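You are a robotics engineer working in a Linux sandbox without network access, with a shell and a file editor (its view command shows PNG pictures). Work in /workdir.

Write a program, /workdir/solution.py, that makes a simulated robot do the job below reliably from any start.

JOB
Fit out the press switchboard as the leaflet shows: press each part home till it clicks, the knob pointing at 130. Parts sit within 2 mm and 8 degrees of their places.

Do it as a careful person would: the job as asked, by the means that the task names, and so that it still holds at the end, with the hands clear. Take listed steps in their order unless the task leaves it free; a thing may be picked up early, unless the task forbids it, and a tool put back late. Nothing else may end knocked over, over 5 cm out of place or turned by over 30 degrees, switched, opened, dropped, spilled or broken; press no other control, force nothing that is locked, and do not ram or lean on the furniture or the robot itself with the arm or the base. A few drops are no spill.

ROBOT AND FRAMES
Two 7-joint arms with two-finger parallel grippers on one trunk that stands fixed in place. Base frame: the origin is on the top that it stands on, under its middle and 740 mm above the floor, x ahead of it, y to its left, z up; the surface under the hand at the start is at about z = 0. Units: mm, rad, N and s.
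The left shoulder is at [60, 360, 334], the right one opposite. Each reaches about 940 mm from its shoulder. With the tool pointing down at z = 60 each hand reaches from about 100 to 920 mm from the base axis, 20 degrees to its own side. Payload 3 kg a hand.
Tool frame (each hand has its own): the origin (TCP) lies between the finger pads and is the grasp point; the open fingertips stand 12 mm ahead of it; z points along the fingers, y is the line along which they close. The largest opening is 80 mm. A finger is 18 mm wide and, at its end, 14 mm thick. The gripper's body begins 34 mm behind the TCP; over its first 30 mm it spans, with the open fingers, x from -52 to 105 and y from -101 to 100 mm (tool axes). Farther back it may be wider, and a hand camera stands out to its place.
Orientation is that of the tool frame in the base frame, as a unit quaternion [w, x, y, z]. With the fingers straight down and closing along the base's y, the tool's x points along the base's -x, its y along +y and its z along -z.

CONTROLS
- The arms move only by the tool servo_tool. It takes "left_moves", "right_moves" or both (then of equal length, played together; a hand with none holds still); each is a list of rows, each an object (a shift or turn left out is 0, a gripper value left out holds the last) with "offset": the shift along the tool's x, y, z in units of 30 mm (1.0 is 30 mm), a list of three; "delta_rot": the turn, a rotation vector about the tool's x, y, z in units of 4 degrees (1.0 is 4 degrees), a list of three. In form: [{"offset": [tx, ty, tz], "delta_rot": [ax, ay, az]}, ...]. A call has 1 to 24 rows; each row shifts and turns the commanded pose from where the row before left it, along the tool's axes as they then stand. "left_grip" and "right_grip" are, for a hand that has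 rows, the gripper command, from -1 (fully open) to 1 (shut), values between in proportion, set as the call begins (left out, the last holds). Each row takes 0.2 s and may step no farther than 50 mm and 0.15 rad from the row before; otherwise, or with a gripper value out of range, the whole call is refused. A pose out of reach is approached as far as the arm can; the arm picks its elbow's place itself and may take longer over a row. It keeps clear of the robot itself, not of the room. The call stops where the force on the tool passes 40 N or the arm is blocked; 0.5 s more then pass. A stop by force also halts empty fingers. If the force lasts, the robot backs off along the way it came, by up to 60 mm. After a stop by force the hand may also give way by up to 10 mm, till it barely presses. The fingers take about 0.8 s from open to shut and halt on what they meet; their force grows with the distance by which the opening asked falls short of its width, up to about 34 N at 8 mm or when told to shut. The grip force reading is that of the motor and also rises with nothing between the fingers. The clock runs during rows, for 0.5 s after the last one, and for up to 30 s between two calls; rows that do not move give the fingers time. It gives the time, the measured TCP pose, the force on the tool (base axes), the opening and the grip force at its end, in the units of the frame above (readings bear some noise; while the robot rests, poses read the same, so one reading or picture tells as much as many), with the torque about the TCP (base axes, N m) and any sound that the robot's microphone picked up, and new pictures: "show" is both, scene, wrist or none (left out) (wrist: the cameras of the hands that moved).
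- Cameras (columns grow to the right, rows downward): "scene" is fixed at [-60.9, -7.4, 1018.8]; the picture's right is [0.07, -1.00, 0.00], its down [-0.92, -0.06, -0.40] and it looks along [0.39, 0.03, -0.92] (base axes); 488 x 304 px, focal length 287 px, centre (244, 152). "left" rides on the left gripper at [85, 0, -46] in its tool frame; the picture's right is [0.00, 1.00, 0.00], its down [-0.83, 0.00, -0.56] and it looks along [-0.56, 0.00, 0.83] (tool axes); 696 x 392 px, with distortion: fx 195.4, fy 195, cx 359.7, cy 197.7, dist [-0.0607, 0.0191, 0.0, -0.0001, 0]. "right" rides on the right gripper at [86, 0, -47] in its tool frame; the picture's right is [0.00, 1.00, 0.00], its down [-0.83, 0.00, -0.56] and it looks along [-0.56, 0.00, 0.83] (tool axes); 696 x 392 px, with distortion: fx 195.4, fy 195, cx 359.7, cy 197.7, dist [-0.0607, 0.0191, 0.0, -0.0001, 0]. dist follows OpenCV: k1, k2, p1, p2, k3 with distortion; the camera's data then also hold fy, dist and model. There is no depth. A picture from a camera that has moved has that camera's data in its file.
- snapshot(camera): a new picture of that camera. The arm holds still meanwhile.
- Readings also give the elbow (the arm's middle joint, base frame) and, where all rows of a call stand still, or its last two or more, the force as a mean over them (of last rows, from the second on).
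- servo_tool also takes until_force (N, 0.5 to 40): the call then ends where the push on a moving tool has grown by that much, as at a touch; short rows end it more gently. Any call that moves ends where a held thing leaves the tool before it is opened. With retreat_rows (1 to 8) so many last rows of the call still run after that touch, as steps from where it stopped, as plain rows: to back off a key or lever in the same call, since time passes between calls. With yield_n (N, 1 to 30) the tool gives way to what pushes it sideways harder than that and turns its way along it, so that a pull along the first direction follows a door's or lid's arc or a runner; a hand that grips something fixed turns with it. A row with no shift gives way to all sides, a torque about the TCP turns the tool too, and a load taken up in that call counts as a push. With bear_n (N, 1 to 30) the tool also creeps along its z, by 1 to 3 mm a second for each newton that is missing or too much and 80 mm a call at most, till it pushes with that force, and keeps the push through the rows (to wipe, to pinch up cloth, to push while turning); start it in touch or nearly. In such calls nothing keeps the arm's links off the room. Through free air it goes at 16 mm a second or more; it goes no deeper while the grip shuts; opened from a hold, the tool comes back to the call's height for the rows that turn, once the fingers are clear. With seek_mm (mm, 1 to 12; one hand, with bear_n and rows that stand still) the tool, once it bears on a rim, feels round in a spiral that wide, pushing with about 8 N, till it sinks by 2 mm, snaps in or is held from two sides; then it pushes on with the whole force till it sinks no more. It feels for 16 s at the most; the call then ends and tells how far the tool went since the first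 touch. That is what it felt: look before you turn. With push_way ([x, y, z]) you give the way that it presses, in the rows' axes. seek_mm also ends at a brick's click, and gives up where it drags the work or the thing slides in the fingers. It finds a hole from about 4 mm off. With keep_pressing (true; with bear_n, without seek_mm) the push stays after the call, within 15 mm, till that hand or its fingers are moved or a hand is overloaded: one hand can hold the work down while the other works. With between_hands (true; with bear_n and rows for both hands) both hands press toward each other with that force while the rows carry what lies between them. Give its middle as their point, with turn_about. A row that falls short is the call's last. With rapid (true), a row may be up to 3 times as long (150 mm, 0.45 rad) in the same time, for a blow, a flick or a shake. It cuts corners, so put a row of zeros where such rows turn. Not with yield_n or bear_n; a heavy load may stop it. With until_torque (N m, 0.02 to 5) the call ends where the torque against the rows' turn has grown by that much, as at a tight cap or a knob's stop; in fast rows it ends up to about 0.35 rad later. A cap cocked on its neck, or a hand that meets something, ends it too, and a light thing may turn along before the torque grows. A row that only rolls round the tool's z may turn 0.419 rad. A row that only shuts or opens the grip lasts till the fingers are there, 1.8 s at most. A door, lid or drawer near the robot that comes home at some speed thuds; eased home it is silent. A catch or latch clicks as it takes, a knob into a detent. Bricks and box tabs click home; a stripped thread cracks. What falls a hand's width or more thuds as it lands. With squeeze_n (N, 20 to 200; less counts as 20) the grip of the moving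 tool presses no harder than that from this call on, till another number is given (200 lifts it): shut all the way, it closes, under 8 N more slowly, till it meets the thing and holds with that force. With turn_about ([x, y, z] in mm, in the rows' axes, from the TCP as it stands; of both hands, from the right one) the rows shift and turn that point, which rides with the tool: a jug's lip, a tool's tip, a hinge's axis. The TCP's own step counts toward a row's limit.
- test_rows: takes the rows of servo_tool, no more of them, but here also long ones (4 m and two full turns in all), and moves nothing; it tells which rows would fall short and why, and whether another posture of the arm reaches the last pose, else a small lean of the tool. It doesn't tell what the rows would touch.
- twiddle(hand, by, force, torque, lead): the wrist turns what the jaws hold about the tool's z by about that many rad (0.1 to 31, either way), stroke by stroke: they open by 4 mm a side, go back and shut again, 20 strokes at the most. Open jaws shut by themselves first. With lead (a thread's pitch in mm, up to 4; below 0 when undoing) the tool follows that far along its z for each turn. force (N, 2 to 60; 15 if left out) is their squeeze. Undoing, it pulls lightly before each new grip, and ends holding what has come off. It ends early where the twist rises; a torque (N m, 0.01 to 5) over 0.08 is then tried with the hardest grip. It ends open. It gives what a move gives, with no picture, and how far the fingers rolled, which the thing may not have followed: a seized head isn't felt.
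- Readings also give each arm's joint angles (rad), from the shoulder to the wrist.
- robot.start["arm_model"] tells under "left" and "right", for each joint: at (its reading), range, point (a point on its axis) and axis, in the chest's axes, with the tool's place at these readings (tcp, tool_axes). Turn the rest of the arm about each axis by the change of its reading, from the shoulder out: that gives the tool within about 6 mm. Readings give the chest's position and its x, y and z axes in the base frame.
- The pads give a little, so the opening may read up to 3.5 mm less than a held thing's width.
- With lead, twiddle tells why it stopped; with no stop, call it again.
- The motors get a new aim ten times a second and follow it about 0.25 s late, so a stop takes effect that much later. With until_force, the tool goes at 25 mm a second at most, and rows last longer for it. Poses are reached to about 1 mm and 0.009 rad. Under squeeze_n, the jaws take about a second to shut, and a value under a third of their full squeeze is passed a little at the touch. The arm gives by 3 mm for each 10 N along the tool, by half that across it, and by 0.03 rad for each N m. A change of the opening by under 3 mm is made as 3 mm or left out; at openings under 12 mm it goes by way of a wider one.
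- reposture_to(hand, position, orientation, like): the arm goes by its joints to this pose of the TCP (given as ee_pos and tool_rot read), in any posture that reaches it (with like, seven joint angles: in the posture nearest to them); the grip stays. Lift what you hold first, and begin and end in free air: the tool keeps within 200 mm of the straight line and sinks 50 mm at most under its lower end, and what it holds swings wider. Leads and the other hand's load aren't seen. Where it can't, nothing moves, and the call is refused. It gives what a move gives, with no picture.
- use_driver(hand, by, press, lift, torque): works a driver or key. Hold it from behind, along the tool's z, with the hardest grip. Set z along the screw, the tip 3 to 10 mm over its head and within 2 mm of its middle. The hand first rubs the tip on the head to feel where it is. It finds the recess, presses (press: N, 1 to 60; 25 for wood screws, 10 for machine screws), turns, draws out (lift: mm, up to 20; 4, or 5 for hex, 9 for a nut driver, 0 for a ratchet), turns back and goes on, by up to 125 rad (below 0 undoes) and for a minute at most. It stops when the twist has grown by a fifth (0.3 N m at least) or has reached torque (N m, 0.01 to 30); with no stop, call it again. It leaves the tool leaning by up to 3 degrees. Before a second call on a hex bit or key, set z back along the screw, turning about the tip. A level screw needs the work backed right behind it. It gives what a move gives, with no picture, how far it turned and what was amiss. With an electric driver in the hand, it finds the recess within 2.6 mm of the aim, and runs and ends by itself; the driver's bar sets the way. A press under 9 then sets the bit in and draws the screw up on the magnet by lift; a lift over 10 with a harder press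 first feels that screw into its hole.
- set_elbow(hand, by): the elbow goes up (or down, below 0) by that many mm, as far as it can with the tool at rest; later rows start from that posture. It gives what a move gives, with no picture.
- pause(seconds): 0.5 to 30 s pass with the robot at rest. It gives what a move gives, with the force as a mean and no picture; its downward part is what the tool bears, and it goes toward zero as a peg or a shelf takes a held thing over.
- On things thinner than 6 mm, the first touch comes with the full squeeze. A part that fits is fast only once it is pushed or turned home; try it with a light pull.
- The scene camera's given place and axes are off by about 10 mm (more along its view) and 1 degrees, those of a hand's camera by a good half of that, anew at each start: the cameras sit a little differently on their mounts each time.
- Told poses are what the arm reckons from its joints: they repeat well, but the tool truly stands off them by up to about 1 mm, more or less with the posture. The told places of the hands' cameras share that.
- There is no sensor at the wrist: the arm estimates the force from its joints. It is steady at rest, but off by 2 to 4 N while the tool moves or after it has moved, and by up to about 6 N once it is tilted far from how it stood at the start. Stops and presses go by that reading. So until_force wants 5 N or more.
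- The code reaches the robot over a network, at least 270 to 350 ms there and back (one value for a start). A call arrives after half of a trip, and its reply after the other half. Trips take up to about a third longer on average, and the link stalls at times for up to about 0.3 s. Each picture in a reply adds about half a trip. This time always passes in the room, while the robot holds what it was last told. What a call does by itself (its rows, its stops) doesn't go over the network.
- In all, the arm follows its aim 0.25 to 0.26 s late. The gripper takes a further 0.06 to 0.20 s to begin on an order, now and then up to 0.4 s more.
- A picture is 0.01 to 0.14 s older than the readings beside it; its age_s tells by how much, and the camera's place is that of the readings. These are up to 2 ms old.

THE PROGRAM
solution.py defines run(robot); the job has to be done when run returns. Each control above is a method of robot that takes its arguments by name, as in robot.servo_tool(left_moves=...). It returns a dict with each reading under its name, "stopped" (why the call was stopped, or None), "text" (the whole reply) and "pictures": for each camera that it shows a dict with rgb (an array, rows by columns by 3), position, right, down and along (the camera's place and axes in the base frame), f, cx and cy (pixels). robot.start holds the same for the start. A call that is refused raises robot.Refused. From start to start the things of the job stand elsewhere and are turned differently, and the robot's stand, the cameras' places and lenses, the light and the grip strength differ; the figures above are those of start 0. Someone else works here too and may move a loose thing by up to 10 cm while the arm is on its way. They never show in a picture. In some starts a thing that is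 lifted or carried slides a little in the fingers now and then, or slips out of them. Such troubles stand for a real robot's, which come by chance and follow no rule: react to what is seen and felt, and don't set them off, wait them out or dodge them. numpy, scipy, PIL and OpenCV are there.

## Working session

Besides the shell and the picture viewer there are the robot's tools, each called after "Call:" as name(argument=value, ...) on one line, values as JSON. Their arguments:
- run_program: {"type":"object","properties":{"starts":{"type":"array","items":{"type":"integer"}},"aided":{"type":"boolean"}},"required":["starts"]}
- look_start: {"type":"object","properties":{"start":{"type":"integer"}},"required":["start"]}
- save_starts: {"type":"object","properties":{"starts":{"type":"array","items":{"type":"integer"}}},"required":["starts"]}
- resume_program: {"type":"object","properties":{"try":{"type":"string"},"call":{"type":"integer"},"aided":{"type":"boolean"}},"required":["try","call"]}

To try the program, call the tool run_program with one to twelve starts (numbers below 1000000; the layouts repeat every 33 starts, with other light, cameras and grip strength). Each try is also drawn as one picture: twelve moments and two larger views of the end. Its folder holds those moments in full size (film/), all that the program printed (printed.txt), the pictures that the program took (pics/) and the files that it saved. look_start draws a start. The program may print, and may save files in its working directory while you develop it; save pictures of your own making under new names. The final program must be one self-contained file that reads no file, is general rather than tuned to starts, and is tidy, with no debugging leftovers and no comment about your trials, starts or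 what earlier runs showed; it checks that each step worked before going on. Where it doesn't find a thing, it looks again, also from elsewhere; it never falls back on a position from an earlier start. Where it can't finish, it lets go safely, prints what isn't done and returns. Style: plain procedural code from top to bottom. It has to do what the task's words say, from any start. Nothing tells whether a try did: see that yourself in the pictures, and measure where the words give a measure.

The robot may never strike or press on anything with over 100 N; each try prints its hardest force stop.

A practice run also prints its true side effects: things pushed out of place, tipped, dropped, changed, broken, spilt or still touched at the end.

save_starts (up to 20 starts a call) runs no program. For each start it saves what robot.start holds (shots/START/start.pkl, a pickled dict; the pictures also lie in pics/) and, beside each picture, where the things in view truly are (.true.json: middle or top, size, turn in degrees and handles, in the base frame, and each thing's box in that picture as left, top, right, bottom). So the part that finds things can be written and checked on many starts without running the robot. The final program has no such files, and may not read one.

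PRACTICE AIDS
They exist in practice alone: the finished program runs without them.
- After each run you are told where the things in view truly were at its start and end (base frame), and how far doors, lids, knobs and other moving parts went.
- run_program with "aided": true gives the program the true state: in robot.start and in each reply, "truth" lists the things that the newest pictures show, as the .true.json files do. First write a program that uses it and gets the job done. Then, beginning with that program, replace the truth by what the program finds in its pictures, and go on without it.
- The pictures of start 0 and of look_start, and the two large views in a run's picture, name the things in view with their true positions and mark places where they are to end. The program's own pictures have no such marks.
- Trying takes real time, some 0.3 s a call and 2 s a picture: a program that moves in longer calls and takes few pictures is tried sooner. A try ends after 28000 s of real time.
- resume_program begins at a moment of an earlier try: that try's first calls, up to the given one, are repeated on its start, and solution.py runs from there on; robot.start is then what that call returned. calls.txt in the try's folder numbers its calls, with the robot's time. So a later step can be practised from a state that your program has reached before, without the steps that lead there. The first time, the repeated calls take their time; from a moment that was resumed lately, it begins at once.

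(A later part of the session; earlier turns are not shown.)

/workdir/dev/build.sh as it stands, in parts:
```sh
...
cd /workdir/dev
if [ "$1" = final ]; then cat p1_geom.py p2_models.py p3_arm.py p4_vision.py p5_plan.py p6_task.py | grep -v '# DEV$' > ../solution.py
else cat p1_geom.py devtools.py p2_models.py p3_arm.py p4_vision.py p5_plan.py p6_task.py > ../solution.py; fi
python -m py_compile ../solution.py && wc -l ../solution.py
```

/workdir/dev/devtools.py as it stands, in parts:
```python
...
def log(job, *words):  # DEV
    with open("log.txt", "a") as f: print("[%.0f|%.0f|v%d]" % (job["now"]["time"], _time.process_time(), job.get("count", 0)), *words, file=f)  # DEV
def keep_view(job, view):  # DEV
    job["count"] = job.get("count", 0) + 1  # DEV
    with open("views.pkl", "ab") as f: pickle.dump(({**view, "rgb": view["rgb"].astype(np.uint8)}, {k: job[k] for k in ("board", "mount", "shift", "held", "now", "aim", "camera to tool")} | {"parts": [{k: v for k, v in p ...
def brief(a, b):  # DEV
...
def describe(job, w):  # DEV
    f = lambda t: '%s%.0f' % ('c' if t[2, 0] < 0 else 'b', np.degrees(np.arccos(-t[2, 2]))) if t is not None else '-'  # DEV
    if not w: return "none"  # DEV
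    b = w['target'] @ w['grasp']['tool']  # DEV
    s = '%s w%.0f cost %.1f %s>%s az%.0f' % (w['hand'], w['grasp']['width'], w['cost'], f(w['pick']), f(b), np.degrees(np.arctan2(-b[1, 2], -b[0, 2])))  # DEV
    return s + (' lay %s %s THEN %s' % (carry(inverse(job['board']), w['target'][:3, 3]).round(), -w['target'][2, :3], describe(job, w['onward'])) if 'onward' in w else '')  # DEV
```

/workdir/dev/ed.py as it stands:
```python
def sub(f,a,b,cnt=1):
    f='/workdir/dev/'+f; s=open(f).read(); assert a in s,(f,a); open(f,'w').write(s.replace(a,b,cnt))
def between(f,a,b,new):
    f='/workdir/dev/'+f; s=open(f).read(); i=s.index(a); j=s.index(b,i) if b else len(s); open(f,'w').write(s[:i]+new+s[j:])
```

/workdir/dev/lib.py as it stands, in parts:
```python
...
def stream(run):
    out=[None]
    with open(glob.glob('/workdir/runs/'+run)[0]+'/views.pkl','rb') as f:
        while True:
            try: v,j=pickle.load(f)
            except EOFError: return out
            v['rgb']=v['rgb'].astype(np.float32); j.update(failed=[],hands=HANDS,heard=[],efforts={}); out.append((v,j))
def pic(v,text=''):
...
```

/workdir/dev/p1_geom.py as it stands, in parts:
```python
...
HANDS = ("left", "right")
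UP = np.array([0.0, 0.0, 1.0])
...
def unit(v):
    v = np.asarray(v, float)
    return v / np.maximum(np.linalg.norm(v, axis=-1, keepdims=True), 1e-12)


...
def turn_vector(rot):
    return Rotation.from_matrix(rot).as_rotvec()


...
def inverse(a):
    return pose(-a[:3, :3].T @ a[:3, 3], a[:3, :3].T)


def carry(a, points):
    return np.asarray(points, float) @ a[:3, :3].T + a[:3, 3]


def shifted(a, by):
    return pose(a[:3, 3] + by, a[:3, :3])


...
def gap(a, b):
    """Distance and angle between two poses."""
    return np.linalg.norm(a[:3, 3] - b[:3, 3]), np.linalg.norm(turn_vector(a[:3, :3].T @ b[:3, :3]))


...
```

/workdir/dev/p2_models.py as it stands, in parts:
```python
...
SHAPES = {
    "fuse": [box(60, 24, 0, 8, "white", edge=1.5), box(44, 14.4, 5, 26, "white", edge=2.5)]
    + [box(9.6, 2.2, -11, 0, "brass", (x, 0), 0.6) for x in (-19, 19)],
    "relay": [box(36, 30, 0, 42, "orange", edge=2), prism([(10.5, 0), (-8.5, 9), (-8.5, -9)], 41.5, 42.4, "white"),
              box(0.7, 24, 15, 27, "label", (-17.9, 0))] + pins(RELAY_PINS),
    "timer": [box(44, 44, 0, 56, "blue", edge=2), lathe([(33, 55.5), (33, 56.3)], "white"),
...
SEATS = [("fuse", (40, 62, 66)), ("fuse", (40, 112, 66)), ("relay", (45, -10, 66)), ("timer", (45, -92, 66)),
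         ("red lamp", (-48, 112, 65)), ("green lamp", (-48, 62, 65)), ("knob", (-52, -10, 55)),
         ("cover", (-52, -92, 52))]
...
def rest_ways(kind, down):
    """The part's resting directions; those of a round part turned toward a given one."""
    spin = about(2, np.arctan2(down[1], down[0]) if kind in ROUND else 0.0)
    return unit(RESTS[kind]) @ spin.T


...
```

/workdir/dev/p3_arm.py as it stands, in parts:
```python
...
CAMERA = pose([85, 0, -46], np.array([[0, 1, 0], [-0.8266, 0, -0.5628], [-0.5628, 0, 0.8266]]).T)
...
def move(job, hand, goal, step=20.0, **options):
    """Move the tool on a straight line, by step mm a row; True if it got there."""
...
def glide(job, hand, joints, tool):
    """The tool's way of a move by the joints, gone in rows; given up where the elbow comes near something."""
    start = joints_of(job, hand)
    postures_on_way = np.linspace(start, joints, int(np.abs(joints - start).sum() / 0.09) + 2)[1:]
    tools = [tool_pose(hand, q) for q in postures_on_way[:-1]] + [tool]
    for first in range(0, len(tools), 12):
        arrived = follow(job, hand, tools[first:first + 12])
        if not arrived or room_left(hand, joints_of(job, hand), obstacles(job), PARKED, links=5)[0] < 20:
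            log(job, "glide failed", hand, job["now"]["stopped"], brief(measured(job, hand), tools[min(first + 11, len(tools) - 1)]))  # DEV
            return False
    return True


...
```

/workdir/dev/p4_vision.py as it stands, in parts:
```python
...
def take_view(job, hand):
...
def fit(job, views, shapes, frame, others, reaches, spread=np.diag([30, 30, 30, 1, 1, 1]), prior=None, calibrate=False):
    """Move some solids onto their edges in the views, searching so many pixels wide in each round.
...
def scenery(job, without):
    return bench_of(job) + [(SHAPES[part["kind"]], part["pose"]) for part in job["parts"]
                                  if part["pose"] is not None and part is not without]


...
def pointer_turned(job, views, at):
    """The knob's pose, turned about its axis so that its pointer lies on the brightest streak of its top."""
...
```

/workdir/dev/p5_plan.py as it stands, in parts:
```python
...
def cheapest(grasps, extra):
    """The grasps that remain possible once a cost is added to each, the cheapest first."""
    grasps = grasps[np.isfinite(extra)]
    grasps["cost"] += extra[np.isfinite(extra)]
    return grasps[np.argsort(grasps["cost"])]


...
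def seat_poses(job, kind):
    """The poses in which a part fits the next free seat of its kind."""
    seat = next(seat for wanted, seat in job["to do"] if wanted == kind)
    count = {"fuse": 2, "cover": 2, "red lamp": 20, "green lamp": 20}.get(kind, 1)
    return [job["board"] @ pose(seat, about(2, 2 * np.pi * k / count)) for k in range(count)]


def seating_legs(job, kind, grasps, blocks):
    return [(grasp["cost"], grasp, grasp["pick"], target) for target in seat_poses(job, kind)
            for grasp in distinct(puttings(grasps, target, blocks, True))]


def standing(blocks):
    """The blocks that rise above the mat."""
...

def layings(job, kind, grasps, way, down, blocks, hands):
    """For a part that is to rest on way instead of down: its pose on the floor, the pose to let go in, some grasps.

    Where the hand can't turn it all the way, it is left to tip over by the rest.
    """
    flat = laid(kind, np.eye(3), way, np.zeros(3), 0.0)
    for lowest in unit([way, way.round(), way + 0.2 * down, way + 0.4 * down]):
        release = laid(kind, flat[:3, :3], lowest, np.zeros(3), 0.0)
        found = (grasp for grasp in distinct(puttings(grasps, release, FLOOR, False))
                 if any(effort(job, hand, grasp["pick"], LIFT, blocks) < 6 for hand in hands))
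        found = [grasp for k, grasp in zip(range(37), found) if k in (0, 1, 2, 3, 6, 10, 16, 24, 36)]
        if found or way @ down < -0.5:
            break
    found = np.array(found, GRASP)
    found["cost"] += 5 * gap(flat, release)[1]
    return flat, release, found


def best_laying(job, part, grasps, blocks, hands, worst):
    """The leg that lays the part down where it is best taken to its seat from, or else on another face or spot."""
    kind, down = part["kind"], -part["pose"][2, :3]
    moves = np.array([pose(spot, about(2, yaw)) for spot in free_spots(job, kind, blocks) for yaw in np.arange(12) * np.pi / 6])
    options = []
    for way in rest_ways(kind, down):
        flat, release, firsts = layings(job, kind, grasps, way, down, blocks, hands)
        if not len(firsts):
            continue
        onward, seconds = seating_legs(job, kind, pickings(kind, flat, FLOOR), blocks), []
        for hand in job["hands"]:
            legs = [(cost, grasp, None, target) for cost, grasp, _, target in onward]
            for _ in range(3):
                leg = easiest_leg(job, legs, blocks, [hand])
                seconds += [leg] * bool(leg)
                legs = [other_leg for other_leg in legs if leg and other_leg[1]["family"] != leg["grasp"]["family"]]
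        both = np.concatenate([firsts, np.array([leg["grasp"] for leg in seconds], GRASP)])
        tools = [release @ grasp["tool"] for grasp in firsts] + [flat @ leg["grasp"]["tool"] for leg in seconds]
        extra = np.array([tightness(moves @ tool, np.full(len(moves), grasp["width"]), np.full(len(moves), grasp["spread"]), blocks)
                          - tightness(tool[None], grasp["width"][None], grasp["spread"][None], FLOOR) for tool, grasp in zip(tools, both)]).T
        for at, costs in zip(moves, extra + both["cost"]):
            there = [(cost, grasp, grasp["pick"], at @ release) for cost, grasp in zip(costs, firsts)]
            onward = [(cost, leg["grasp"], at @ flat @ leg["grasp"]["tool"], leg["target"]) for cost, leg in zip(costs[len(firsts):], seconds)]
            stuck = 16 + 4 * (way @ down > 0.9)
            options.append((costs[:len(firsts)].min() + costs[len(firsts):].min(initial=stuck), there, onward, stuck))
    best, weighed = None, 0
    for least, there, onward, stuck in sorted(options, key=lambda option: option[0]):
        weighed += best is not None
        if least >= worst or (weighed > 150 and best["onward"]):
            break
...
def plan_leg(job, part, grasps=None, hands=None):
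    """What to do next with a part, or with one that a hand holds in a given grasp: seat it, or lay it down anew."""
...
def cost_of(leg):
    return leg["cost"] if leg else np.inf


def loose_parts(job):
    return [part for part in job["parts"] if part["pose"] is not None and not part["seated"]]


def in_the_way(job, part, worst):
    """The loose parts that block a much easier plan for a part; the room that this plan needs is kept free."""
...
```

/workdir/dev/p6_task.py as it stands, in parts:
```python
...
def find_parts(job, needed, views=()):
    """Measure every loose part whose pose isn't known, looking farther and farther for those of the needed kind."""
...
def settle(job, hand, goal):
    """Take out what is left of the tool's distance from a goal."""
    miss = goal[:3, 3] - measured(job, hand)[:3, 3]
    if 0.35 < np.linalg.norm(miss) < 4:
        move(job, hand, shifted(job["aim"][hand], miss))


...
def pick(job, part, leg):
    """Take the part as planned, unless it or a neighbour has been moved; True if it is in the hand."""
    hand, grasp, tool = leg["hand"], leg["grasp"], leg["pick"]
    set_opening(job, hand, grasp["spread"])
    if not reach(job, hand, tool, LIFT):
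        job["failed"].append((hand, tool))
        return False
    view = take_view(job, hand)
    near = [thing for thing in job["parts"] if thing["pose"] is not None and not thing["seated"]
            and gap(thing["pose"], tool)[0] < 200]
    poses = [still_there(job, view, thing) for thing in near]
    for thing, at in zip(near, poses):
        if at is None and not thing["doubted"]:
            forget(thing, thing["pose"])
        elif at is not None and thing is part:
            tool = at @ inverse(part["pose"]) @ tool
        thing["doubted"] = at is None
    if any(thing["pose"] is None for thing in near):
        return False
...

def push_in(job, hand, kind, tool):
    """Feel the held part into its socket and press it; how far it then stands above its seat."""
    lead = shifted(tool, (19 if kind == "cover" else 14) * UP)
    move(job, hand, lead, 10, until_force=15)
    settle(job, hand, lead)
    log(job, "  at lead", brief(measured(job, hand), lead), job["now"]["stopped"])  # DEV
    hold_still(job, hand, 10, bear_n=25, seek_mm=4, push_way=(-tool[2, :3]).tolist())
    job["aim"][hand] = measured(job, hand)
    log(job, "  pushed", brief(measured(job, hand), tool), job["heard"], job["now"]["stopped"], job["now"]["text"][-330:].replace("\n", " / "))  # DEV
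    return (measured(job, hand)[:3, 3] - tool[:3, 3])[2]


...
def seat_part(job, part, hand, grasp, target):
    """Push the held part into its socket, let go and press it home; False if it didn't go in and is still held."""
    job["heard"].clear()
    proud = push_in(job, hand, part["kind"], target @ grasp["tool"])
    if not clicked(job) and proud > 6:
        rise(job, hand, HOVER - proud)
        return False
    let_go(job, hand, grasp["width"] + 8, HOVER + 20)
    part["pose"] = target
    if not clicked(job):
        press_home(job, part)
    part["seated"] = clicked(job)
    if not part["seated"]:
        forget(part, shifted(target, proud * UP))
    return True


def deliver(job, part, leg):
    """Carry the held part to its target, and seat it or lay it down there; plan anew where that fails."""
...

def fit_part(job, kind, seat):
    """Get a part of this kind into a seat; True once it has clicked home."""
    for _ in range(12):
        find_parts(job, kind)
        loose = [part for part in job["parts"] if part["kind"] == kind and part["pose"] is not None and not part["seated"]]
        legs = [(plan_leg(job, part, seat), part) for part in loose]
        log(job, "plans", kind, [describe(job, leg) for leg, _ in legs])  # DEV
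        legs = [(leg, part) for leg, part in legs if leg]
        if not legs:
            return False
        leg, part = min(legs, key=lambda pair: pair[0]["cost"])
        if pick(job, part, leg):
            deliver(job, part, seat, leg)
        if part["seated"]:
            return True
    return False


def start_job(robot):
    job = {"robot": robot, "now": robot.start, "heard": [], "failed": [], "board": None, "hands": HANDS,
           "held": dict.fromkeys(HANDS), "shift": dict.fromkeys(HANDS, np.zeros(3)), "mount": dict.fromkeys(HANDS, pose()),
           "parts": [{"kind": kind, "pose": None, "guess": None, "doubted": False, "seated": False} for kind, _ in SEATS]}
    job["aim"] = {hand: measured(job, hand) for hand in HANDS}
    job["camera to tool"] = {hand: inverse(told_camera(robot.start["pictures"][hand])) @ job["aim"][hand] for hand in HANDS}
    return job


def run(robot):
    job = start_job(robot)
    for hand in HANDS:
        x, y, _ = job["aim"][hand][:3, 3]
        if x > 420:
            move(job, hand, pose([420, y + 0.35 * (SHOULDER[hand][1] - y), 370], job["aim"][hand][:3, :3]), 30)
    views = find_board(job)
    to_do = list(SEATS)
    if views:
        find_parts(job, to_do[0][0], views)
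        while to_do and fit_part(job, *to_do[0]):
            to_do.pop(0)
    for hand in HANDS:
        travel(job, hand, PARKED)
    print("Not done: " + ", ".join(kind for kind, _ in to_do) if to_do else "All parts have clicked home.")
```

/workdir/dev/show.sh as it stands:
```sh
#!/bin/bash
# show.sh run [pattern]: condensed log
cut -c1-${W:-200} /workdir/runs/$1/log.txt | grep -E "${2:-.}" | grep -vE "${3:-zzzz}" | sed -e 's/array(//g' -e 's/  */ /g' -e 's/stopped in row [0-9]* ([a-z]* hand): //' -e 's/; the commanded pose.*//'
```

View /workdir/tmp/o.png

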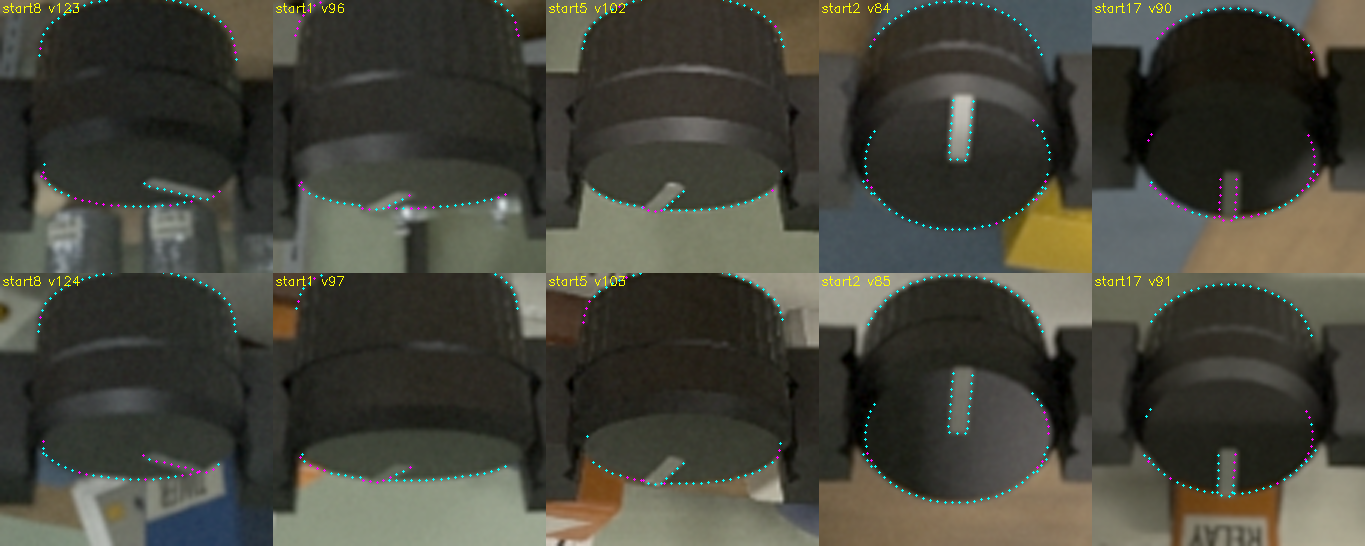

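```bash
cd /workdir/dev; export OMP_NUM_THREADS=1 OPENBLAS_NUM_THREADS=1; python - <<'E'
from ed import *
f='p5_plan.py'
sub(f,'''def seating_legs(job, kind, grasps, blocks):
''','''def seating_legs(job, kind, grasps, blocks):
    """The ways to seat a part in some grasps; the knob is best held so that the camera sees its pointer."""
    if kind == "knob":
        facing = unit((grasps["tool"] @ CAMERA)[:, :3, 3] - 20 * UP)[:, 2]
        grasps = cheapest(grasps, 10 * np.maximum(0, 0.6 - facing))
''')
sub(f,'''def layings(job''','''def carrying_cost(job, *places):
    """A cost for the length of a way, and more for its stretch over the switchboard."""
    way = carry(inverse(job["board"]), np.linspace(places[:-1], places[1:], 20))
    over = np.all(np.abs(way[..., :2]) < [115, 160], axis=2).mean(0)
    return np.linalg.norm(np.diff(places, axis=0), axis=1) @ (0.0007 + 0.003 * over)


def layings(job''')
sub(f,'''        for at, costs in zip(moves, extra + both["cost"]):
''','''        extra[:, :len(firsts)] += detours[:, None]
        for at, costs in zip(moves, extra + both["cost"]):
''')
sub(f,'''    options = []
    for way in rest_ways(kind, down):''','''    here, seat = part["pose"][:3, 3], seat_poses(job, kind)[0][:3, 3]
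    detours = np.array([carrying_cost(job, here, at[:3, 3], seat) for at in moves]) - carrying_cost(job, here, seat)
    options = []
    for way in rest_ways(kind, down):''')
s=open(f).read()
s+='''

def next_leg(job, kind):
    """The part to take next, with its leg: one of this kind, or one that is in its way."""
    wanted = [part for part in loose_parts(job) if part["kind"] == kind]
    plans = [(part, plan_leg(job, part)) for part in wanted]
    log(job, "plans", kind, [describe(job, leg) for _, leg in plans])  # DEV
    best = min(plans, key=lambda plan: cost_of(plan[1]), default=(None, None))
    for part in wanted if cost_of(best[1]) > 14 else []:
        for blocker in in_the_way(job, part, cost_of(best[1])):
            leg = plan_leg(job, blocker)
            log(job, "clearing", blocker["kind"], describe(job, leg))  # DEV
            if leg:
                return blocker, leg
    return best
'''
open(f,'w').write(s)
f='p3_arm.py'
sub(f,'int(np.abs(joints - start).sum() / 0.09) + 2)[1:]','int(np.abs(joints - start) @ [20, 20, 15, 15, 8, 8, 8]) + 2)[1:]')
f='p6_task.py'
sub(f,'''    near = [thing for thing in job["parts"] if thing["pose"] is not None and not thing["seated"]
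            and gap(thing["pose"], tool)[0] < 200]
''','''    near = [thing for thing in loose_parts(job) if gap(thing["pose"], tool)[0] < 200]
''')
between(f,'def push_in(job','    log(job, "  at lead"','''def aim_pointer(job, part, hand, grasp):
    """The tool's pose in the held knob's frame, with the knob turned as its pointer now shows."""
    view = take_view(job, hand)
    at = view["tool"] @ inverse(grasp)
    spread = np.kron(np.eye(2), at[:3, :3]) * [0.5, 0.5, 0.5, 0.01, 0.01, 0.3]
    fits = [fit(job, [view], SHAPES["knob"], start, scenery(job, part), (2, 2, 2), spread)
            for start in (at, pointer_turned(job, [view], at))]
    found, share, _ = max(fits, key=lambda result: result[2])
    log(job, "  pointer", [(round(r[2]), np.degrees(turn_vector((inverse(at) @ r[0])[:3, :3]))[2].round(1)) for r in fits], "%.2f" % share)  # DEV
    return inverse(found) @ view["tool"] if share > 0.27 else grasp


def push_in(job, part, hand, grasp, target):
    """Feel the held part into its socket and press it; how far it then stands above its seat."""
    height = (19 if part["kind"] == "cover" else 14) * UP
    move(job, hand, shifted(target @ grasp["tool"], height), 10, until_force=15)
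    for _ in range(3 if part["kind"] == "knob" else 0):
        before, grasp["tool"] = grasp["tool"].copy(), aim_pointer(job, part, hand, grasp["tool"])
        move(job, hand, shifted(target @ grasp["tool"], height), 10, until_force=15)
        if gap(before, grasp["tool"])[1] < 0.05:
            break
    tool = target @ grasp["tool"]
    lead = shifted(tool, height)
    settle(job, hand, lead)
''')
sub(f,'''push_in(job, hand, part["kind"], target @ grasp["tool"])''','''push_in(job, part, hand, grasp, target)''')
between(f,'def fit_part(job','def start_job','''def fit_part(job, kind):
    """Get a part of this kind into its seat; True once it has clicked home."""
    job["reserved"] = []
    for _ in range(14):
        find_parts(job, kind)
        part, leg = next_leg(job, kind)
        if not leg:
            return False
        if pick(job, part, leg):
            deliver(job, part, leg)
        if part["seated"]:
            return True
    return False


''')
sub(f,'''"board": None, "hands": HANDS,''','''"board": None, "hands": HANDS, "to do": list(SEATS),''')
sub(f,'''    to_do = list(SEATS)
''','''    to_do = job["to do"]
''')
sub(f,'fit_part(job, *to_do[0])','fit_part(job, to_do[0][0])')
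sub('devtools.py','"aim", "camera to tool")}','"aim", "camera to tool", "to do")}')
sub('lib.py','j.update(failed=[],','j.update(reserved=[],failed=[],')
E
./build.sh; cd ..; timeout 300 python tmp/p.py 014_start7 009_start21
```

```text
1742 ../solution.py
7 hard fuse [ -4 214] [ 0. -1. 0.3] left w60 cost 19.5 c18>b56 az60 lay [ 0. 340. 38.] [-0. -0. 1.] THEN none blockers ['timer']
7 timer [ 60 210] [ 0. 0. -1.] right w44 cost 1.5 c1>b0 az-180 lay [ 40. -320. 23.] [-0. -0. -1.] THEN right w44 cost 0.4 b8>b8 az0
7 fuse [ -4 214] [ 0. -1. 0.3] left w60 cost 6.5 b22>b22 az-60 lay [-96. 334. 25.] [-0. -0.96 0.28] THEN right w44 cost 3.7 b50>c56 az90
7 relay [-117 192] [0. 1. 0.] left w36 cost 2.5 b2>b2 az-60 lay [-92. 326. 27.] [-0. 1. -0.] THEN right w36 cost 2.0 b50>c40 az-90
7 cover [ 98 -225] [ 0. 0. -1.] right w29 cost 1.8 b12>b12 az-30 lay [ 40. -240. 12.] [-0. -0. -1.] THEN right w59 cost 1.1 c4>c4 az180
7 done 72s
21 fuse [-121 285] [ 0. -1. 0.3] left w60 cost 5.6 c2>c2 az30 lay [-94. 344. 25.] [-0. -0.96 0.28] THEN right w44 cost 4.3 b50>c56 az90
21 fuse missing
21 relay [-158 217] [0.2 1. 0.1] left w36 cost 3.1 b13>c6 az-60 lay [-92. 326. 27.] [-0. 1. -0.] THEN right w36 cost 1.9 b50>c40 az-90
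21 red lamp [-135 -408] [0. 0. 1.] right w21 cost 6.1 b52>c34 az38 lay [-277. -318. 11.] [-0.62 0.79 0.07] THEN right w21 cost 3.1 b46>c48 az56
21 green lamp [-101 -208] [0.9 0.4 0.1] right w21 cost 5.3 c14>c14 az81 lay [-279. -317. 11.] [0.93 0.36 0.07] THEN right w21 cost 3.6 b46>c48 az75
21 hard knob [-182 -348] [0. 0. 1.] right w32 cost 19.0 c32>b58 az-70 lay [-197. -289. 16.] [ 0.35 -0.94 0. ] THEN none blockers []
21 knob [-182 -348] [0. 0. 1.] right w32 cost 19.0 c32>b58 az-70 lay [-197. -289. 16.] [ 0.35 -0.94 0. ] THEN none
21 knob [-200 -280] [ 0.4 -0.9 0. ] right w32 cost 5.7 c30>b49 az20 lay [-178. -439. 3.] [ 0.07 -0.18 -0.98] THEN right w32 cost 1.6 b12>b12 az150
21 done 53s
```

Call:
run_program(starts=[0,4,6,7,9,10,12,16], aided=true)

```text
start 0: the program ran to its end; ended at 913 s after 432 calls; force stops 1, the hardest at 40 N; side effects: none; picture: runs/015_start0/film.png
truly, at the start (base frame, mm): fuse carrier middle [212.0, 181.0, 20.0], turned 131.0 degrees; fuse carrier middle [242.0, 266.0, 24.0], turned -20.0 degrees; heater relay middle [451.0, 354.0, 27.0], turned 76.0 degrees; press timer middle [425.0, 190.0, 49.0], turned -90.0 degrees; red pilot lamp middle [191.0, -266.0, 15.0], turned -10.0 degrees; green pilot lamp middle [312.0, -387.0, 23.0], turned -62.0 degrees; heat knob middle [244.0, -317.0, 22.0], turned -95.0 degrees; terminal cover middle [334.0, -232.0, 23.0], turned 59.0 degrees; switchboard leaflet middle [620.0, -235.0, 133.0], turned -91.0 degrees; blue work shorts middle [626.0, 319.0, 33.0], its own corners (two of the hem, then the upper outer ends) [[574.0, 328.0, 1.0], [579.0, 211.0, 1.0], [687.0, 197.0, 3.0], [714.0, 346.0, 3.0]], the middle of its top edge [642.0, 241.0, 1.0], 18%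 lying open; press switchboard middle [365.0, -20.0, 41.0], turned -90.0 degrees
truly, at the end (base frame, mm): fuse carrier middle [405.0, 92.0, 74.0], turned 90.0 degrees; fuse carrier middle [405.0, 42.0, 74.0], turned 90.0 degrees; heater relay middle [410.0, -30.0, 82.0], turned -90.0 degrees; press timer middle [410.0, -112.0, 89.0], turned -90.0 degrees; red pilot lamp middle [317.0, 92.0, 70.0], turned -140.0 degrees; green pilot lamp middle [317.0, 42.0, 70.0], turned -134.0 degrees; heat knob middle [518.0, -281.0, 21.0], turned 113.0 degrees; terminal cover middle [334.0, -232.0, 23.0], turned 59.0 degrees
Not done: knob, cover

start 4: the program ran to its end; ended at 884 s after 425 calls; force stops 1, the hardest at 40 N; side effects: none; picture: runs/015_start4/film.png
truly, at the start (base frame, mm): fuse carrier middle [289.0, 312.0, 24.0], turned -162.0 degrees; fuse carrier middle [193.0, 283.0, 19.0], turned 141.0 degrees; heater relay middle [390.0, 327.0, 27.0], turned 17.0 degrees; press timer middle [374.0, 187.0, 34.0], turned 174.0 degrees; red pilot lamp middle [282.0, -396.0, 23.0], turned 150.0 degrees; green pilot lamp middle [244.0, -345.0, 23.0], turned 37.0 degrees; heat knob middle [261.0, -295.0, 22.0], turned 111.0 degrees; terminal cover middle [408.0, -288.0, 23.0], turned 19.0 degrees; switchboard leaflet middle [624.0, -244.0, 133.0], turned -90.0 degrees; blue work shorts middle [626.0, 319.0, 33.0], its own corners (two of the hem, then the upper outer ends) [[574.0, 328.0, 1.0], [579.0, 211.0, 1.0], [687.0, 197.0, 3.0], [714.0, 346.0, 3.0]], the middle of its top edge [642.0, 241.0, 1.0], 18% lying open; press switchboard middle [365.0, -20.0, 41.0], turned -90.0 degrees; electrical parts board middle [365.0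, -20.0, 13.0], turned -90.0 degrees
truly, at the end (base frame, mm): fuse carrier middle [404.0, 42.0, 74.0], turned 90.0 degrees; fuse carrier middle [404.0, 92.0, 74.0], turned -90.0 degrees; heater relay middle [410.0, -31.0, 82.0], turned -90.0 degrees; press timer middle [410.0, -112.0, 89.0], turned -90.0 degrees; red pilot lamp middle [316.0, 91.0, 70.0], turned -137.0 degrees; green pilot lamp middle [316.0, 41.0, 70.0], turned 176.0 degrees; heat knob middle [313.0, -31.0, 65.0], turned -90.0 degrees; terminal cover middle [313.0, -113.0, 63.0], turned 90.0 degrees
All parts have clicked home.

start 6: the program ran to its end; ended at 1587 s after 752 calls; force stops 0; side effects: none; picture: runs/015_start6/film.png
truly, at the start (base frame, mm): fuse carrier middle [206.0, 244.0, 12.0], turned 0.0 degrees; fuse carrier middle [260.0, 384.0, 24.0], turned -63.0 degrees; heater relay middle [411.0, 477.0, 22.0], turned 90.0 degrees; press timer middle [372.0, 298.0, 34.0], turned 99.0 degrees; red pilot lamp middle [272.0, -92.0, 23.0], turned 129.0 degrees; green pilot lamp middle [239.0, -213.0, 23.0], turned 71.0 degrees; heat knob middle [242.0, -320.0, 16.0], turned 176.0 degrees; terminal cover middle [404.0, -111.0, 23.0], turned -122.0 degrees; switchboard leaflet middle [623.0, -151.0, 133.0], turned -90.0 degrees; blue work shorts middle [626.0, 420.0, 33.0], its own corners (two of the hem, then the upper outer ends) [[573.0, 428.0, 1.0], [578.0, 311.0, 1.0], [687.0, 297.0, 3.0], [714.0, 446.0, 3.0]], the middle of its top edge [642.0, 342.0, 1.0], 18% lying open; press switchboard middle [365.0, 80.0, 41.0], turned -90.0 degrees; electrical parts board middle [365.0, 80.0, 13.0], turned -90.0 degrees
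truly, at the end (base frame, mm): fuse carrier middle [405.0, 192.0, 74.0], turned 90.0 degrees; fuse carrier middle [405.0, 142.0, 74.0], turned -90.0 degrees; heater relay middle [410.0, 70.0, 82.0], turned -90.0 degrees; press timer middle [410.0, -12.0, 89.0], turned -90.0 degrees; red pilot lamp middle [317.0, 192.0, 70.0], turned 171.0 degrees; green pilot lamp middle [317.0, 142.0, 70.0], turned -137.0 degrees; heat knob middle [313.0, 70.0, 65.0], turned -91.0 degrees; terminal cover middle [313.0, -12.0, 63.0], turned 90.0 degrees
All parts have clicked home.

start 7: the program ran to its end; ended at 825 s after 407 calls; force stops 0; side effects: none; picture: runs/015_start7/film.png
truly, at the start (base frame, mm): fuse carrier middle [327.0, 4.0, 24.0], turned -62.0 degrees; fuse carrier middle [361.0, -156.0, 24.0], turned 9.0 degrees; heater relay middle [248.0, -178.0, 27.0], turned 168.0 degrees; press timer middle [425.0, -160.0, 49.0], turned -90.0 degrees; red pilot lamp middle [237.0, -611.0, 23.0], turned 139.0 degrees; green pilot lamp middle [262.0, -811.0, 11.0], turned 40.0 degrees; heat knob middle [288.0, -659.0, 22.0], turned -32.0 degrees; terminal cover middle [463.0, -594.0, 23.0], turned -174.0 degrees; switchboard leaflet middle [617.0, -587.0, 133.0], turned -91.0 degrees; press switchboard middle [365.0, -370.0, 41.0], turned -90.0 degrees; blue work shorts middle [626.0, -30.0, 33.0], its own corners (two of the hem, then the upper outer ends) [[574.0, -22.0, 1.0], [579.0, -139.0, 1.0], [687.0, -153.0, 3.0], [714.0, -4.0, 3.0]], the middle of its top edge [642.0, -108.0, 1.0], 18% lying open; electrical parts board middle [365.0, -370.0, 13.0], turned -90.0 degrees
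truly, at the end (base frame, mm): fuse carrier middle [405.0, -308.0, 74.0], turned 90.0 degrees; fuse carrier middle [405.0, -258.0, 74.0], turned 90.0 degrees; heater relay middle [410.0, -380.0, 82.0], turned -90.0 degrees; press timer middle [410.0, -462.0, 89.0], turned -90.0 degrees; red pilot lamp middle [317.0, -258.0, 70.0], turned 89.0 degrees; green pilot lamp middle [317.0, -308.0, 70.0], turned 10.0 degrees; heat knob middle [313.0, -380.0, 65.0], turned -91.0 degrees; terminal cover middle [313.0, -462.0, 63.0], turned -90.0 degrees; wooden stacking cup middle [310.0, 640.0, 17.0], turned -90.0 degrees
All parts have clicked home.

start 9: the program ran to its end; ended at 1039 s after 484 calls; force stops 2, the hardest at 40 N; side effects: none; picture: runs/015_start9/film.png
truly, at the start (base frame, mm): fuse carrier middle [206.0, 117.0, 19.0], turned -128.0 degrees; fuse carrier middle [212.0, 249.0, 12.0], turned 180.0 degrees; heater relay middle [351.0, 454.0, 27.0], turned 108.0 degrees; press timer middle [425.0, 290.0, 49.0], turned -90.0 degrees; red pilot lamp middle [145.0, -199.0, 11.0], turned 143.0 degrees; green pilot lamp middle [309.0, -222.0, 23.0], turned -167.0 degrees; heat knob middle [253.0, -312.0, 16.0], turned 44.0 degrees; terminal cover middle [387.0, -157.0, 23.0], turned 27.0 degrees; switchboard leaflet middle [626.0, -122.0, 133.0], turned -90.0 degrees; blue work shorts middle [626.0, 419.0, 33.0], its own corners (two of the hem, then the upper outer ends) [[574.0, 428.0, 1.0], [579.0, 311.0, 1.0], [687.0, 297.0, 3.0], [714.0, 446.0, 3.0]], the middle of its top edge [642.0, 341.0, 1.0], 18% lying open; press switchboard middle [365.0, 80.0, 41.0], turned -90.0 degrees; electrical parts board middle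 [365.0, 80.0, 13.0], turned -90.0 degrees
truly, at the end (base frame, mm): fuse carrier middle [71.0, 540.0, 12.0], turned 97.0 degrees; fuse carrier middle [405.0, 142.0, 74.0], turned 90.0 degrees; heater relay middle [351.0, 454.0, 27.0], turned 108.0 degrees; press timer middle [146.0, 98.0, 34.0], turned 0.0 degrees; red pilot lamp middle [145.0, -199.0, 11.0], turned 143.0 degrees; green pilot lamp middle [309.0, -222.0, 23.0], turned -167.0 degrees; heat knob middle [253.0, -312.0, 16.0], turned 44.0 degrees; terminal cover middle [387.0, -157.0, 23.0], turned 28.0 degrees
Not done: fuse, relay, timer, red lamp, green lamp, knob, cover

start 10: the program ran to its end; ended at 1952 s after 983 calls; force stops 3, the hardest at 40 N; side effects: none; picture: runs/015_start10/film.png
truly, at the start (base frame, mm): fuse carrier middle [419.0, -269.0, 35.0], turned -154.0 degrees; fuse carrier middle [204.0, -537.0, 19.0], turned 162.0 degrees; heater relay middle [443.0, -91.0, 27.0], turned 91.0 degrees; press timer middle [202.0, -395.0, 29.0], turned -180.0 degrees; red pilot lamp middle [145.0, -864.0, 11.0], turned -138.0 degrees; green pilot lamp middle [262.0, -658.0, 23.0], turned 50.0 degrees; heat knob middle [313.0, -880.0, 10.0], turned -61.0 degrees; terminal cover middle [347.0, -733.0, 23.0], turned -153.0 degrees; blue work shorts middle [626.0, -130.0, 33.0], its own corners (two of the hem, then the upper outer ends) [[574.0, -122.0, 1.0], [579.0, -239.0, 1.0], [687.0, -253.0, 3.0], [714.0, -104.0, 3.0]], the middle of its top edge [643.0, -208.0, 1.0], 18% lying open; green tray middle [380.0, 192.0, 20.0], turned -90.0 degrees
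truly, at the end (base frame, mm): fuse carrier middle [442.0, -332.0, 50.0], turned -155.0 degrees; fuse carrier middle [366.0, -132.0, 12.0], turned -60.0 degrees; heater relay middle [478.0, -65.0, 15.0], turned 24.0 degrees; press timer middle [176.0, -388.0, 22.0], turned 169.0 degrees; red pilot lamp middle [145.0, -864.0, 11.0], turned -138.0 degrees; green pilot lamp middle [119.0, -804.0, 11.0], turned -138.0 degrees; heat knob middle [310.0, -935.0, 10.0], turned -46.0 degrees; terminal cover middle [347.0, -803.0, 23.0], turned -155.0 degrees; pressed foil bowl middle [303.0, 791.0, 17.0], turned -90.0 degrees
Not done: fuse, fuse, relay, timer, red lamp, green lamp, knob, cover

start 12: the program ran to its end; ended at 874 s after 424 calls; force stops 0; side effects: none; picture: runs/015_start12/film.png
truly, at the start (base frame, mm): fuse carrier middle [428.0, 453.0, 24.0], turned 115.0 degrees; fuse carrier middle [201.0, -23.0, 19.0], turned -170.0 degrees; heater relay middle [235.0, 187.0, 27.0], turned -174.0 degrees; press timer middle [335.0, 457.0, 34.0], turned 98.0 degrees; red pilot lamp middle [185.0, -246.0, 11.0], turned 173.0 degrees; green pilot lamp middle [248.0, -220.0, 23.0], turned -16.0 degrees; heat knob middle [264.0, -310.0, 17.0], turned -72.0 degrees; terminal cover middle [425.0, -105.0, 23.0], turned -73.0 degrees; switchboard leaflet middle [626.0, -173.0, 133.0], turned -90.0 degrees; blue work shorts middle [626.0, 419.0, 33.0], its own corners (two of the hem, then the upper outer ends) [[574.0, 428.0, 1.0], [579.0, 311.0, 1.0], [687.0, 297.0, 3.0], [714.0, 446.0, 3.0]], the middle of its top edge [642.0, 341.0, 1.0], 18% lying open; press switchboard middle [365.0, 80.0, 41.0], turned -90.0 degrees; electrical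 parts board middle [365.0, 80.0, 13.0], turned -90.0 degrees
truly, at the end (base frame, mm): fuse carrier middle [405.0, 142.0, 74.0], turned 90.0 degrees; fuse carrier middle [405.0, 192.0, 74.0], turned 90.0 degrees; heater relay middle [410.0, 70.0, 82.0], turned -90.0 degrees; press timer middle [410.0, -12.0, 89.0], turned -90.0 degrees; red pilot lamp middle [103.0, -285.0, 11.0], turned 16.0 degrees; green pilot lamp middle [248.0, -220.0, 23.0], turned -16.0 degrees; heat knob middle [264.0, -310.0, 17.0], turned -72.0 degrees; terminal cover middle [425.0, -105.0, 23.0], turned -74.0 degrees
Not done: red lamp, green lamp, knob, cover

start 16: the program ran to its end; ended at 993 s after 503 calls; force stops 0; side effects: none; picture: runs/015_start16/film.png
truly, at the start (base frame, mm): fuse carrier middle [231.0, -159.0, 24.0], turned 112.0 degrees; fuse carrier middle [412.0, -75.0, 24.0], turned -160.0 degrees; heater relay middle [209.0, -254.0, 23.0], turned -180.0 degrees; press timer middle [469.0, -240.0, 34.0], turned -33.0 degrees; red pilot lamp middle [240.0, -671.0, 23.0], turned -134.0 degrees; green pilot lamp middle [313.0, -736.0, 23.0], turned -65.0 degrees; heat knob middle [204.0, -788.0, 15.0], turned 90.0 degrees; terminal cover middle [466.0, -662.0, 23.0], turned -19.0 degrees; blue work shorts middle [626.0, -80.0, 33.0], its own corners (two of the hem, then the upper outer ends) [[574.0, -72.0, 1.0], [579.0, -189.0, 1.0], [687.0, -203.0, 3.0], [714.0, -54.0, 3.0]], the middle of its top edge [642.0, -158.0, 1.0], 18% lying open; press switchboard middle [365.0, -420.0, 41.0], turned -90.0 degrees; electrical parts board middle [365.0, -420.0, 13.0], turned -90.0 degrees
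truly, at the end (base frame, mm): fuse carrier middle [406.0, -358.0, 74.0], turned 90.0 degrees; fuse carrier middle [406.0, -308.0, 74.0], turned 90.0 degrees; heater relay middle [410.0, -431.0, 82.0], turned -90.0 degrees; press timer middle [410.0, -512.0, 89.0], turned -90.0 degrees; red pilot lamp middle [317.0, -308.0, 70.0], turned 99.0 degrees; green pilot lamp middle [317.0, -358.0, 70.0], turned 69.0 degrees; heat knob middle [313.0, -430.0, 65.0], turned -93.0 degrees; terminal cover middle [313.0, -512.0, 63.0], turned -90.0 degrees; wooden stacking cup middle [310.0, 590.0, 17.0], turned -90.0 degrees
All parts have clicked home.
```

```bash
cd /workdir; W=190 dev/show.sh 015_start0 . "still|board|carry" | tail -22; echo; W=190 dev/show.sh 015_start12 . "still|board|carry" | tail -14
```

```text
[766|95|v85] gripped 19.9 21.4 [4.4, -2.8, -0.2]
[768|95|v86] in hand 0.51 narrow 34 wide 41 [-0.5 0.2 1.2] [-0. -0.9 0. ]
[774|96|v86] refused left [-0.6, 0.1, 0.43, 2.38, -1.55, 0.04, 0.48] [-0.52, 0.65, 1.25, 2.2, -2.06, -0.43, 0.31]
[787|96|v87] in hand 0.44 narrow 28 wide 29 [-0.3 -0. 0.4] [ 0. 0.2 -0. ]
[790|96|v87] at lead [ 0.3 0.1 -0.1] [-0.1 -0.1 -0.2] None
[794|96|v87] pushed [ 0.1 -1.9 1.4] [-0.9 0.1 -0.1] ['snap'] it sank and bears again, or is held from two sides
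[798|98|v87] plans green lamp ['right w21 cost 3.7 b42>c52 az-150']
[816|98|v88] at pick [ 0. -0. -0.1] [-0.2 -0.2 -0.2] None [-0.9, 1.6, 2.1]
[817|98|v88] gripped 19.9 21.4 [-1.0, 1.5, 2.4]
[819|98|v89] in hand 0.51 narrow 47 wide 47 [-1. 0. -0.6] [-0.1 0.6 0.2]
[832|98|v90] in hand 0.47 narrow 26 wide 39 [0.2 0.1 2.8] [-0.1 4.7 0.4]
[836|98|v90] at lead [-0.3 -0.1 -0.2] [ 0.2 -0.1 -0.2] None
[845|98|v90] pushed [-0.3 -0.1 0.5] [ 1.7 -0.8 0.1] ['snap'] it sank and bears again, or is held from two sides
[848|101|v90] plans knob ['right w32 cost 2.8 b12>b12 az-25']
[864|102|v91] at pick [-0.2 0.4 0.1] [-0. -0. 0.] None [0.6, 1.2, 1.8]
[867|102|v91] gripped 30.8 32.0 [-1.2, 1.8, 1.3]
[869|102|v92] in hand 0.52 narrow 57 wide 56 [ 0.5 -0. 0.6] [-0.1 0.4 0. ]
[872|102|v92] refused right [0.14, -0.28, -0.36, 2.69, -2.74, -0.43, -2.95] [0.24, -0.16, -0.02, 2.48, -1.44, 0.17, -1.42]
[877|102|v92] glide failed right the held thing left the tool
[877|102|v92] gave up knob 0.0 False [ 474.3 -271.1 258.8] ['snap', 'thud'] the held thing left the tool
[901|104|v96] measured knob right 0.30 ([ 148.9, -259.8, 0.1]), [-0.8, 0.6, -0.2]), [6, 3, 3, 2, 0, -6, -14, -22, -22])
[901|104|v96] plans knob ['none']

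[703|58|v77] in hand 0.55 narrow 3 wide 31 [ 8.2 0.3 -6.9] [ 0.6 -10.9 2.3]
[703|58|v77] replan none
[708|59|v77] refused left [-1.51, 0.67, 2.07, 2.49, 2.66, -0.21, -0.7] [0.22, 0.14, 0.8, 2.29, 0.66, 0.56, -1.01]
[735|59|v77] gave up red lamp 20.1 True [ 189.3 -235.5 101.6] [] None
[739|59|v77] laid [ 0. -0.5 3.6] [-0.1 0.2 -0. ] None
[757|60|v80] measured red lamp left 0.38 ([-181.7, -327.2, 7.9]), [ 0.2, -0.2, -0.9]), [25])
[757|79|v80] plans red lamp ['right w21 cost 2.7 c14>b4 az-165']
[798|80|v81] at pick [-0.4 0. -0.5] [ 0. -0.1 0.1] None [0.3, 0.2, 0.8]
[800|80|v81] gripped 0.0 21.4 [0.3, 0.1, 0.8]
[818|81|v84] measured red lamp right 0.02 ([-182.9, -328.9, 6.3]), [-0.1, 0.2, -1. ]), [-60])
[833|81|v88] sightings red lamp [[-261.6, -358.9])]
[854|83|v90] no path right [0.95, -1.5, 1.64, 2.99, 1.12, 1.68, -1.18] [-0.38, -0.83, 1.27, 2.97, 0.91, 1.36, -0.9]
[862|84|v91] measured red lamp right 0.41 ([-262.3, -364.8, 10.7]), [ 1. , -0.3, 0.1]), [54])
[862|85|v91] plans red lamp ['none']
```

```bash
cd /workdir; for s in 0 4 9 10; do echo "== $s"; grep -n -i -E "force on|passed|40 N|blocked" runs/015_start$s/calls.txt | cut -c1-220 | head -4; grep -E "40 N|blocked|swing stopped" runs/015_start$s/log.txt | cut -c1-200| head -4; done; head -3 runs/015_start4/calls.txt | cut -c1-200
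```

```text
== 0
[254|26|v40]   pushed [ 0.8 -0.8  0.2] [-0.8  0.   0.2] ['snap'] stopped in row 10 (left hand): the force on the tool passed its limit at 40 N (the readings are from after the stop); the commanded pos
[500|59|v66]   pushed [0.3 0.3 0.3] [-2.1  0.1 -0.1] ['snap'] stopped in row 10 (left hand): it sank and bears again, or is held from two sides; the commanded pose is now the measured one  left tool w
[562|62|v69]   pushed [-0.5  0.  -2.3] [ 0.7 -0.  -0. ] ['snap'] stopped in row 10 (left hand): it sank and bears again, or is held from two sides; the commanded pose is now the measured one eft tool 
[595|64|v72]   pushed [ 0.  -2.8 -1.6] [ 0.7  0.4 -0.3] ['snap'] stopped in row 10 (left hand): it sank and bears again, or is held from two sides; the commanded pose is now the measured one left tool
== 4
[875|87|v86]   pushed [ 0.5 -0.1 -0.7] [-0.  -0.9  0.2] ['snap'] stopped in row 10 (right hand): the force on the tool passed its limit at 40 N (the readings are from after the stop); the commanded po
== 9
[382|46|v51]   at pick [-0.4  0.1  0.3] [ 0.1  0.  -0.1] stopped in row 5 (left hand): the force on the tool passed its limit at 40 N (the readings are from after the stop); the commanded pose is now 
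[394|46|v52] swing stopped left [ 1.6  0.7 -1.4  2.7  1.9  1.6 -2.7] [1.646, 0.565, -1.436, 2.704, 1.787, 1.527, -2.658] stopped (left hand): the force on the tool passed its limit at 40 N (the readin
[902|118|v105]   pushed [ 0.9 -1.2 -0.2] [ 0.  -0.   0.3] ['snap'] stopped in row 10 (right hand): it sank and bears again, or is held from two sides; the commanded pose is now the measured one ght to
== 10
[316|36|v55] swing stopped right [-0.1 -0.3  0.2  2.8  0.2  0.7  0.7] [-0.054, -0.229, 0.209, 2.81, 0.265, 0.646, 0.757] stopped (right hand): the held thing left the tool; the commanded pose is now t
[361|42|v60] swing stopped right [ 0.7 -0.2 -0.5  2.8 -0.7  0.7 -0.6] [0.621, -0.218, -0.407, 2.824, -0.813, 0.677, -0.721] stopped (right hand): the held thing left the tool; the commanded pose is no
[657|69|v106] swing stopped right [ 0.6 -0.2 -0.4  2.8 -0.8  0.9 -0.5] [0.581, -0.213, -0.264, 2.782, -0.925, 0.883, -0.592] stopped (right hand): the held thing left the tool; the commanded pose is n
[749|78|v119] swing stopped right [ 0.6 -0.1 -0.5  2.7 -0.4  0.9 -2.5] [0.529, -0.136, -0.286, 2.693, -0.534, 0.909, -2.548] stopped (right hand): the held thing left the tool; the commanded pose is n
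1 1.3 s servo_tool
2 3.3 s servo_tool
3 6.2 s reposture_to
```

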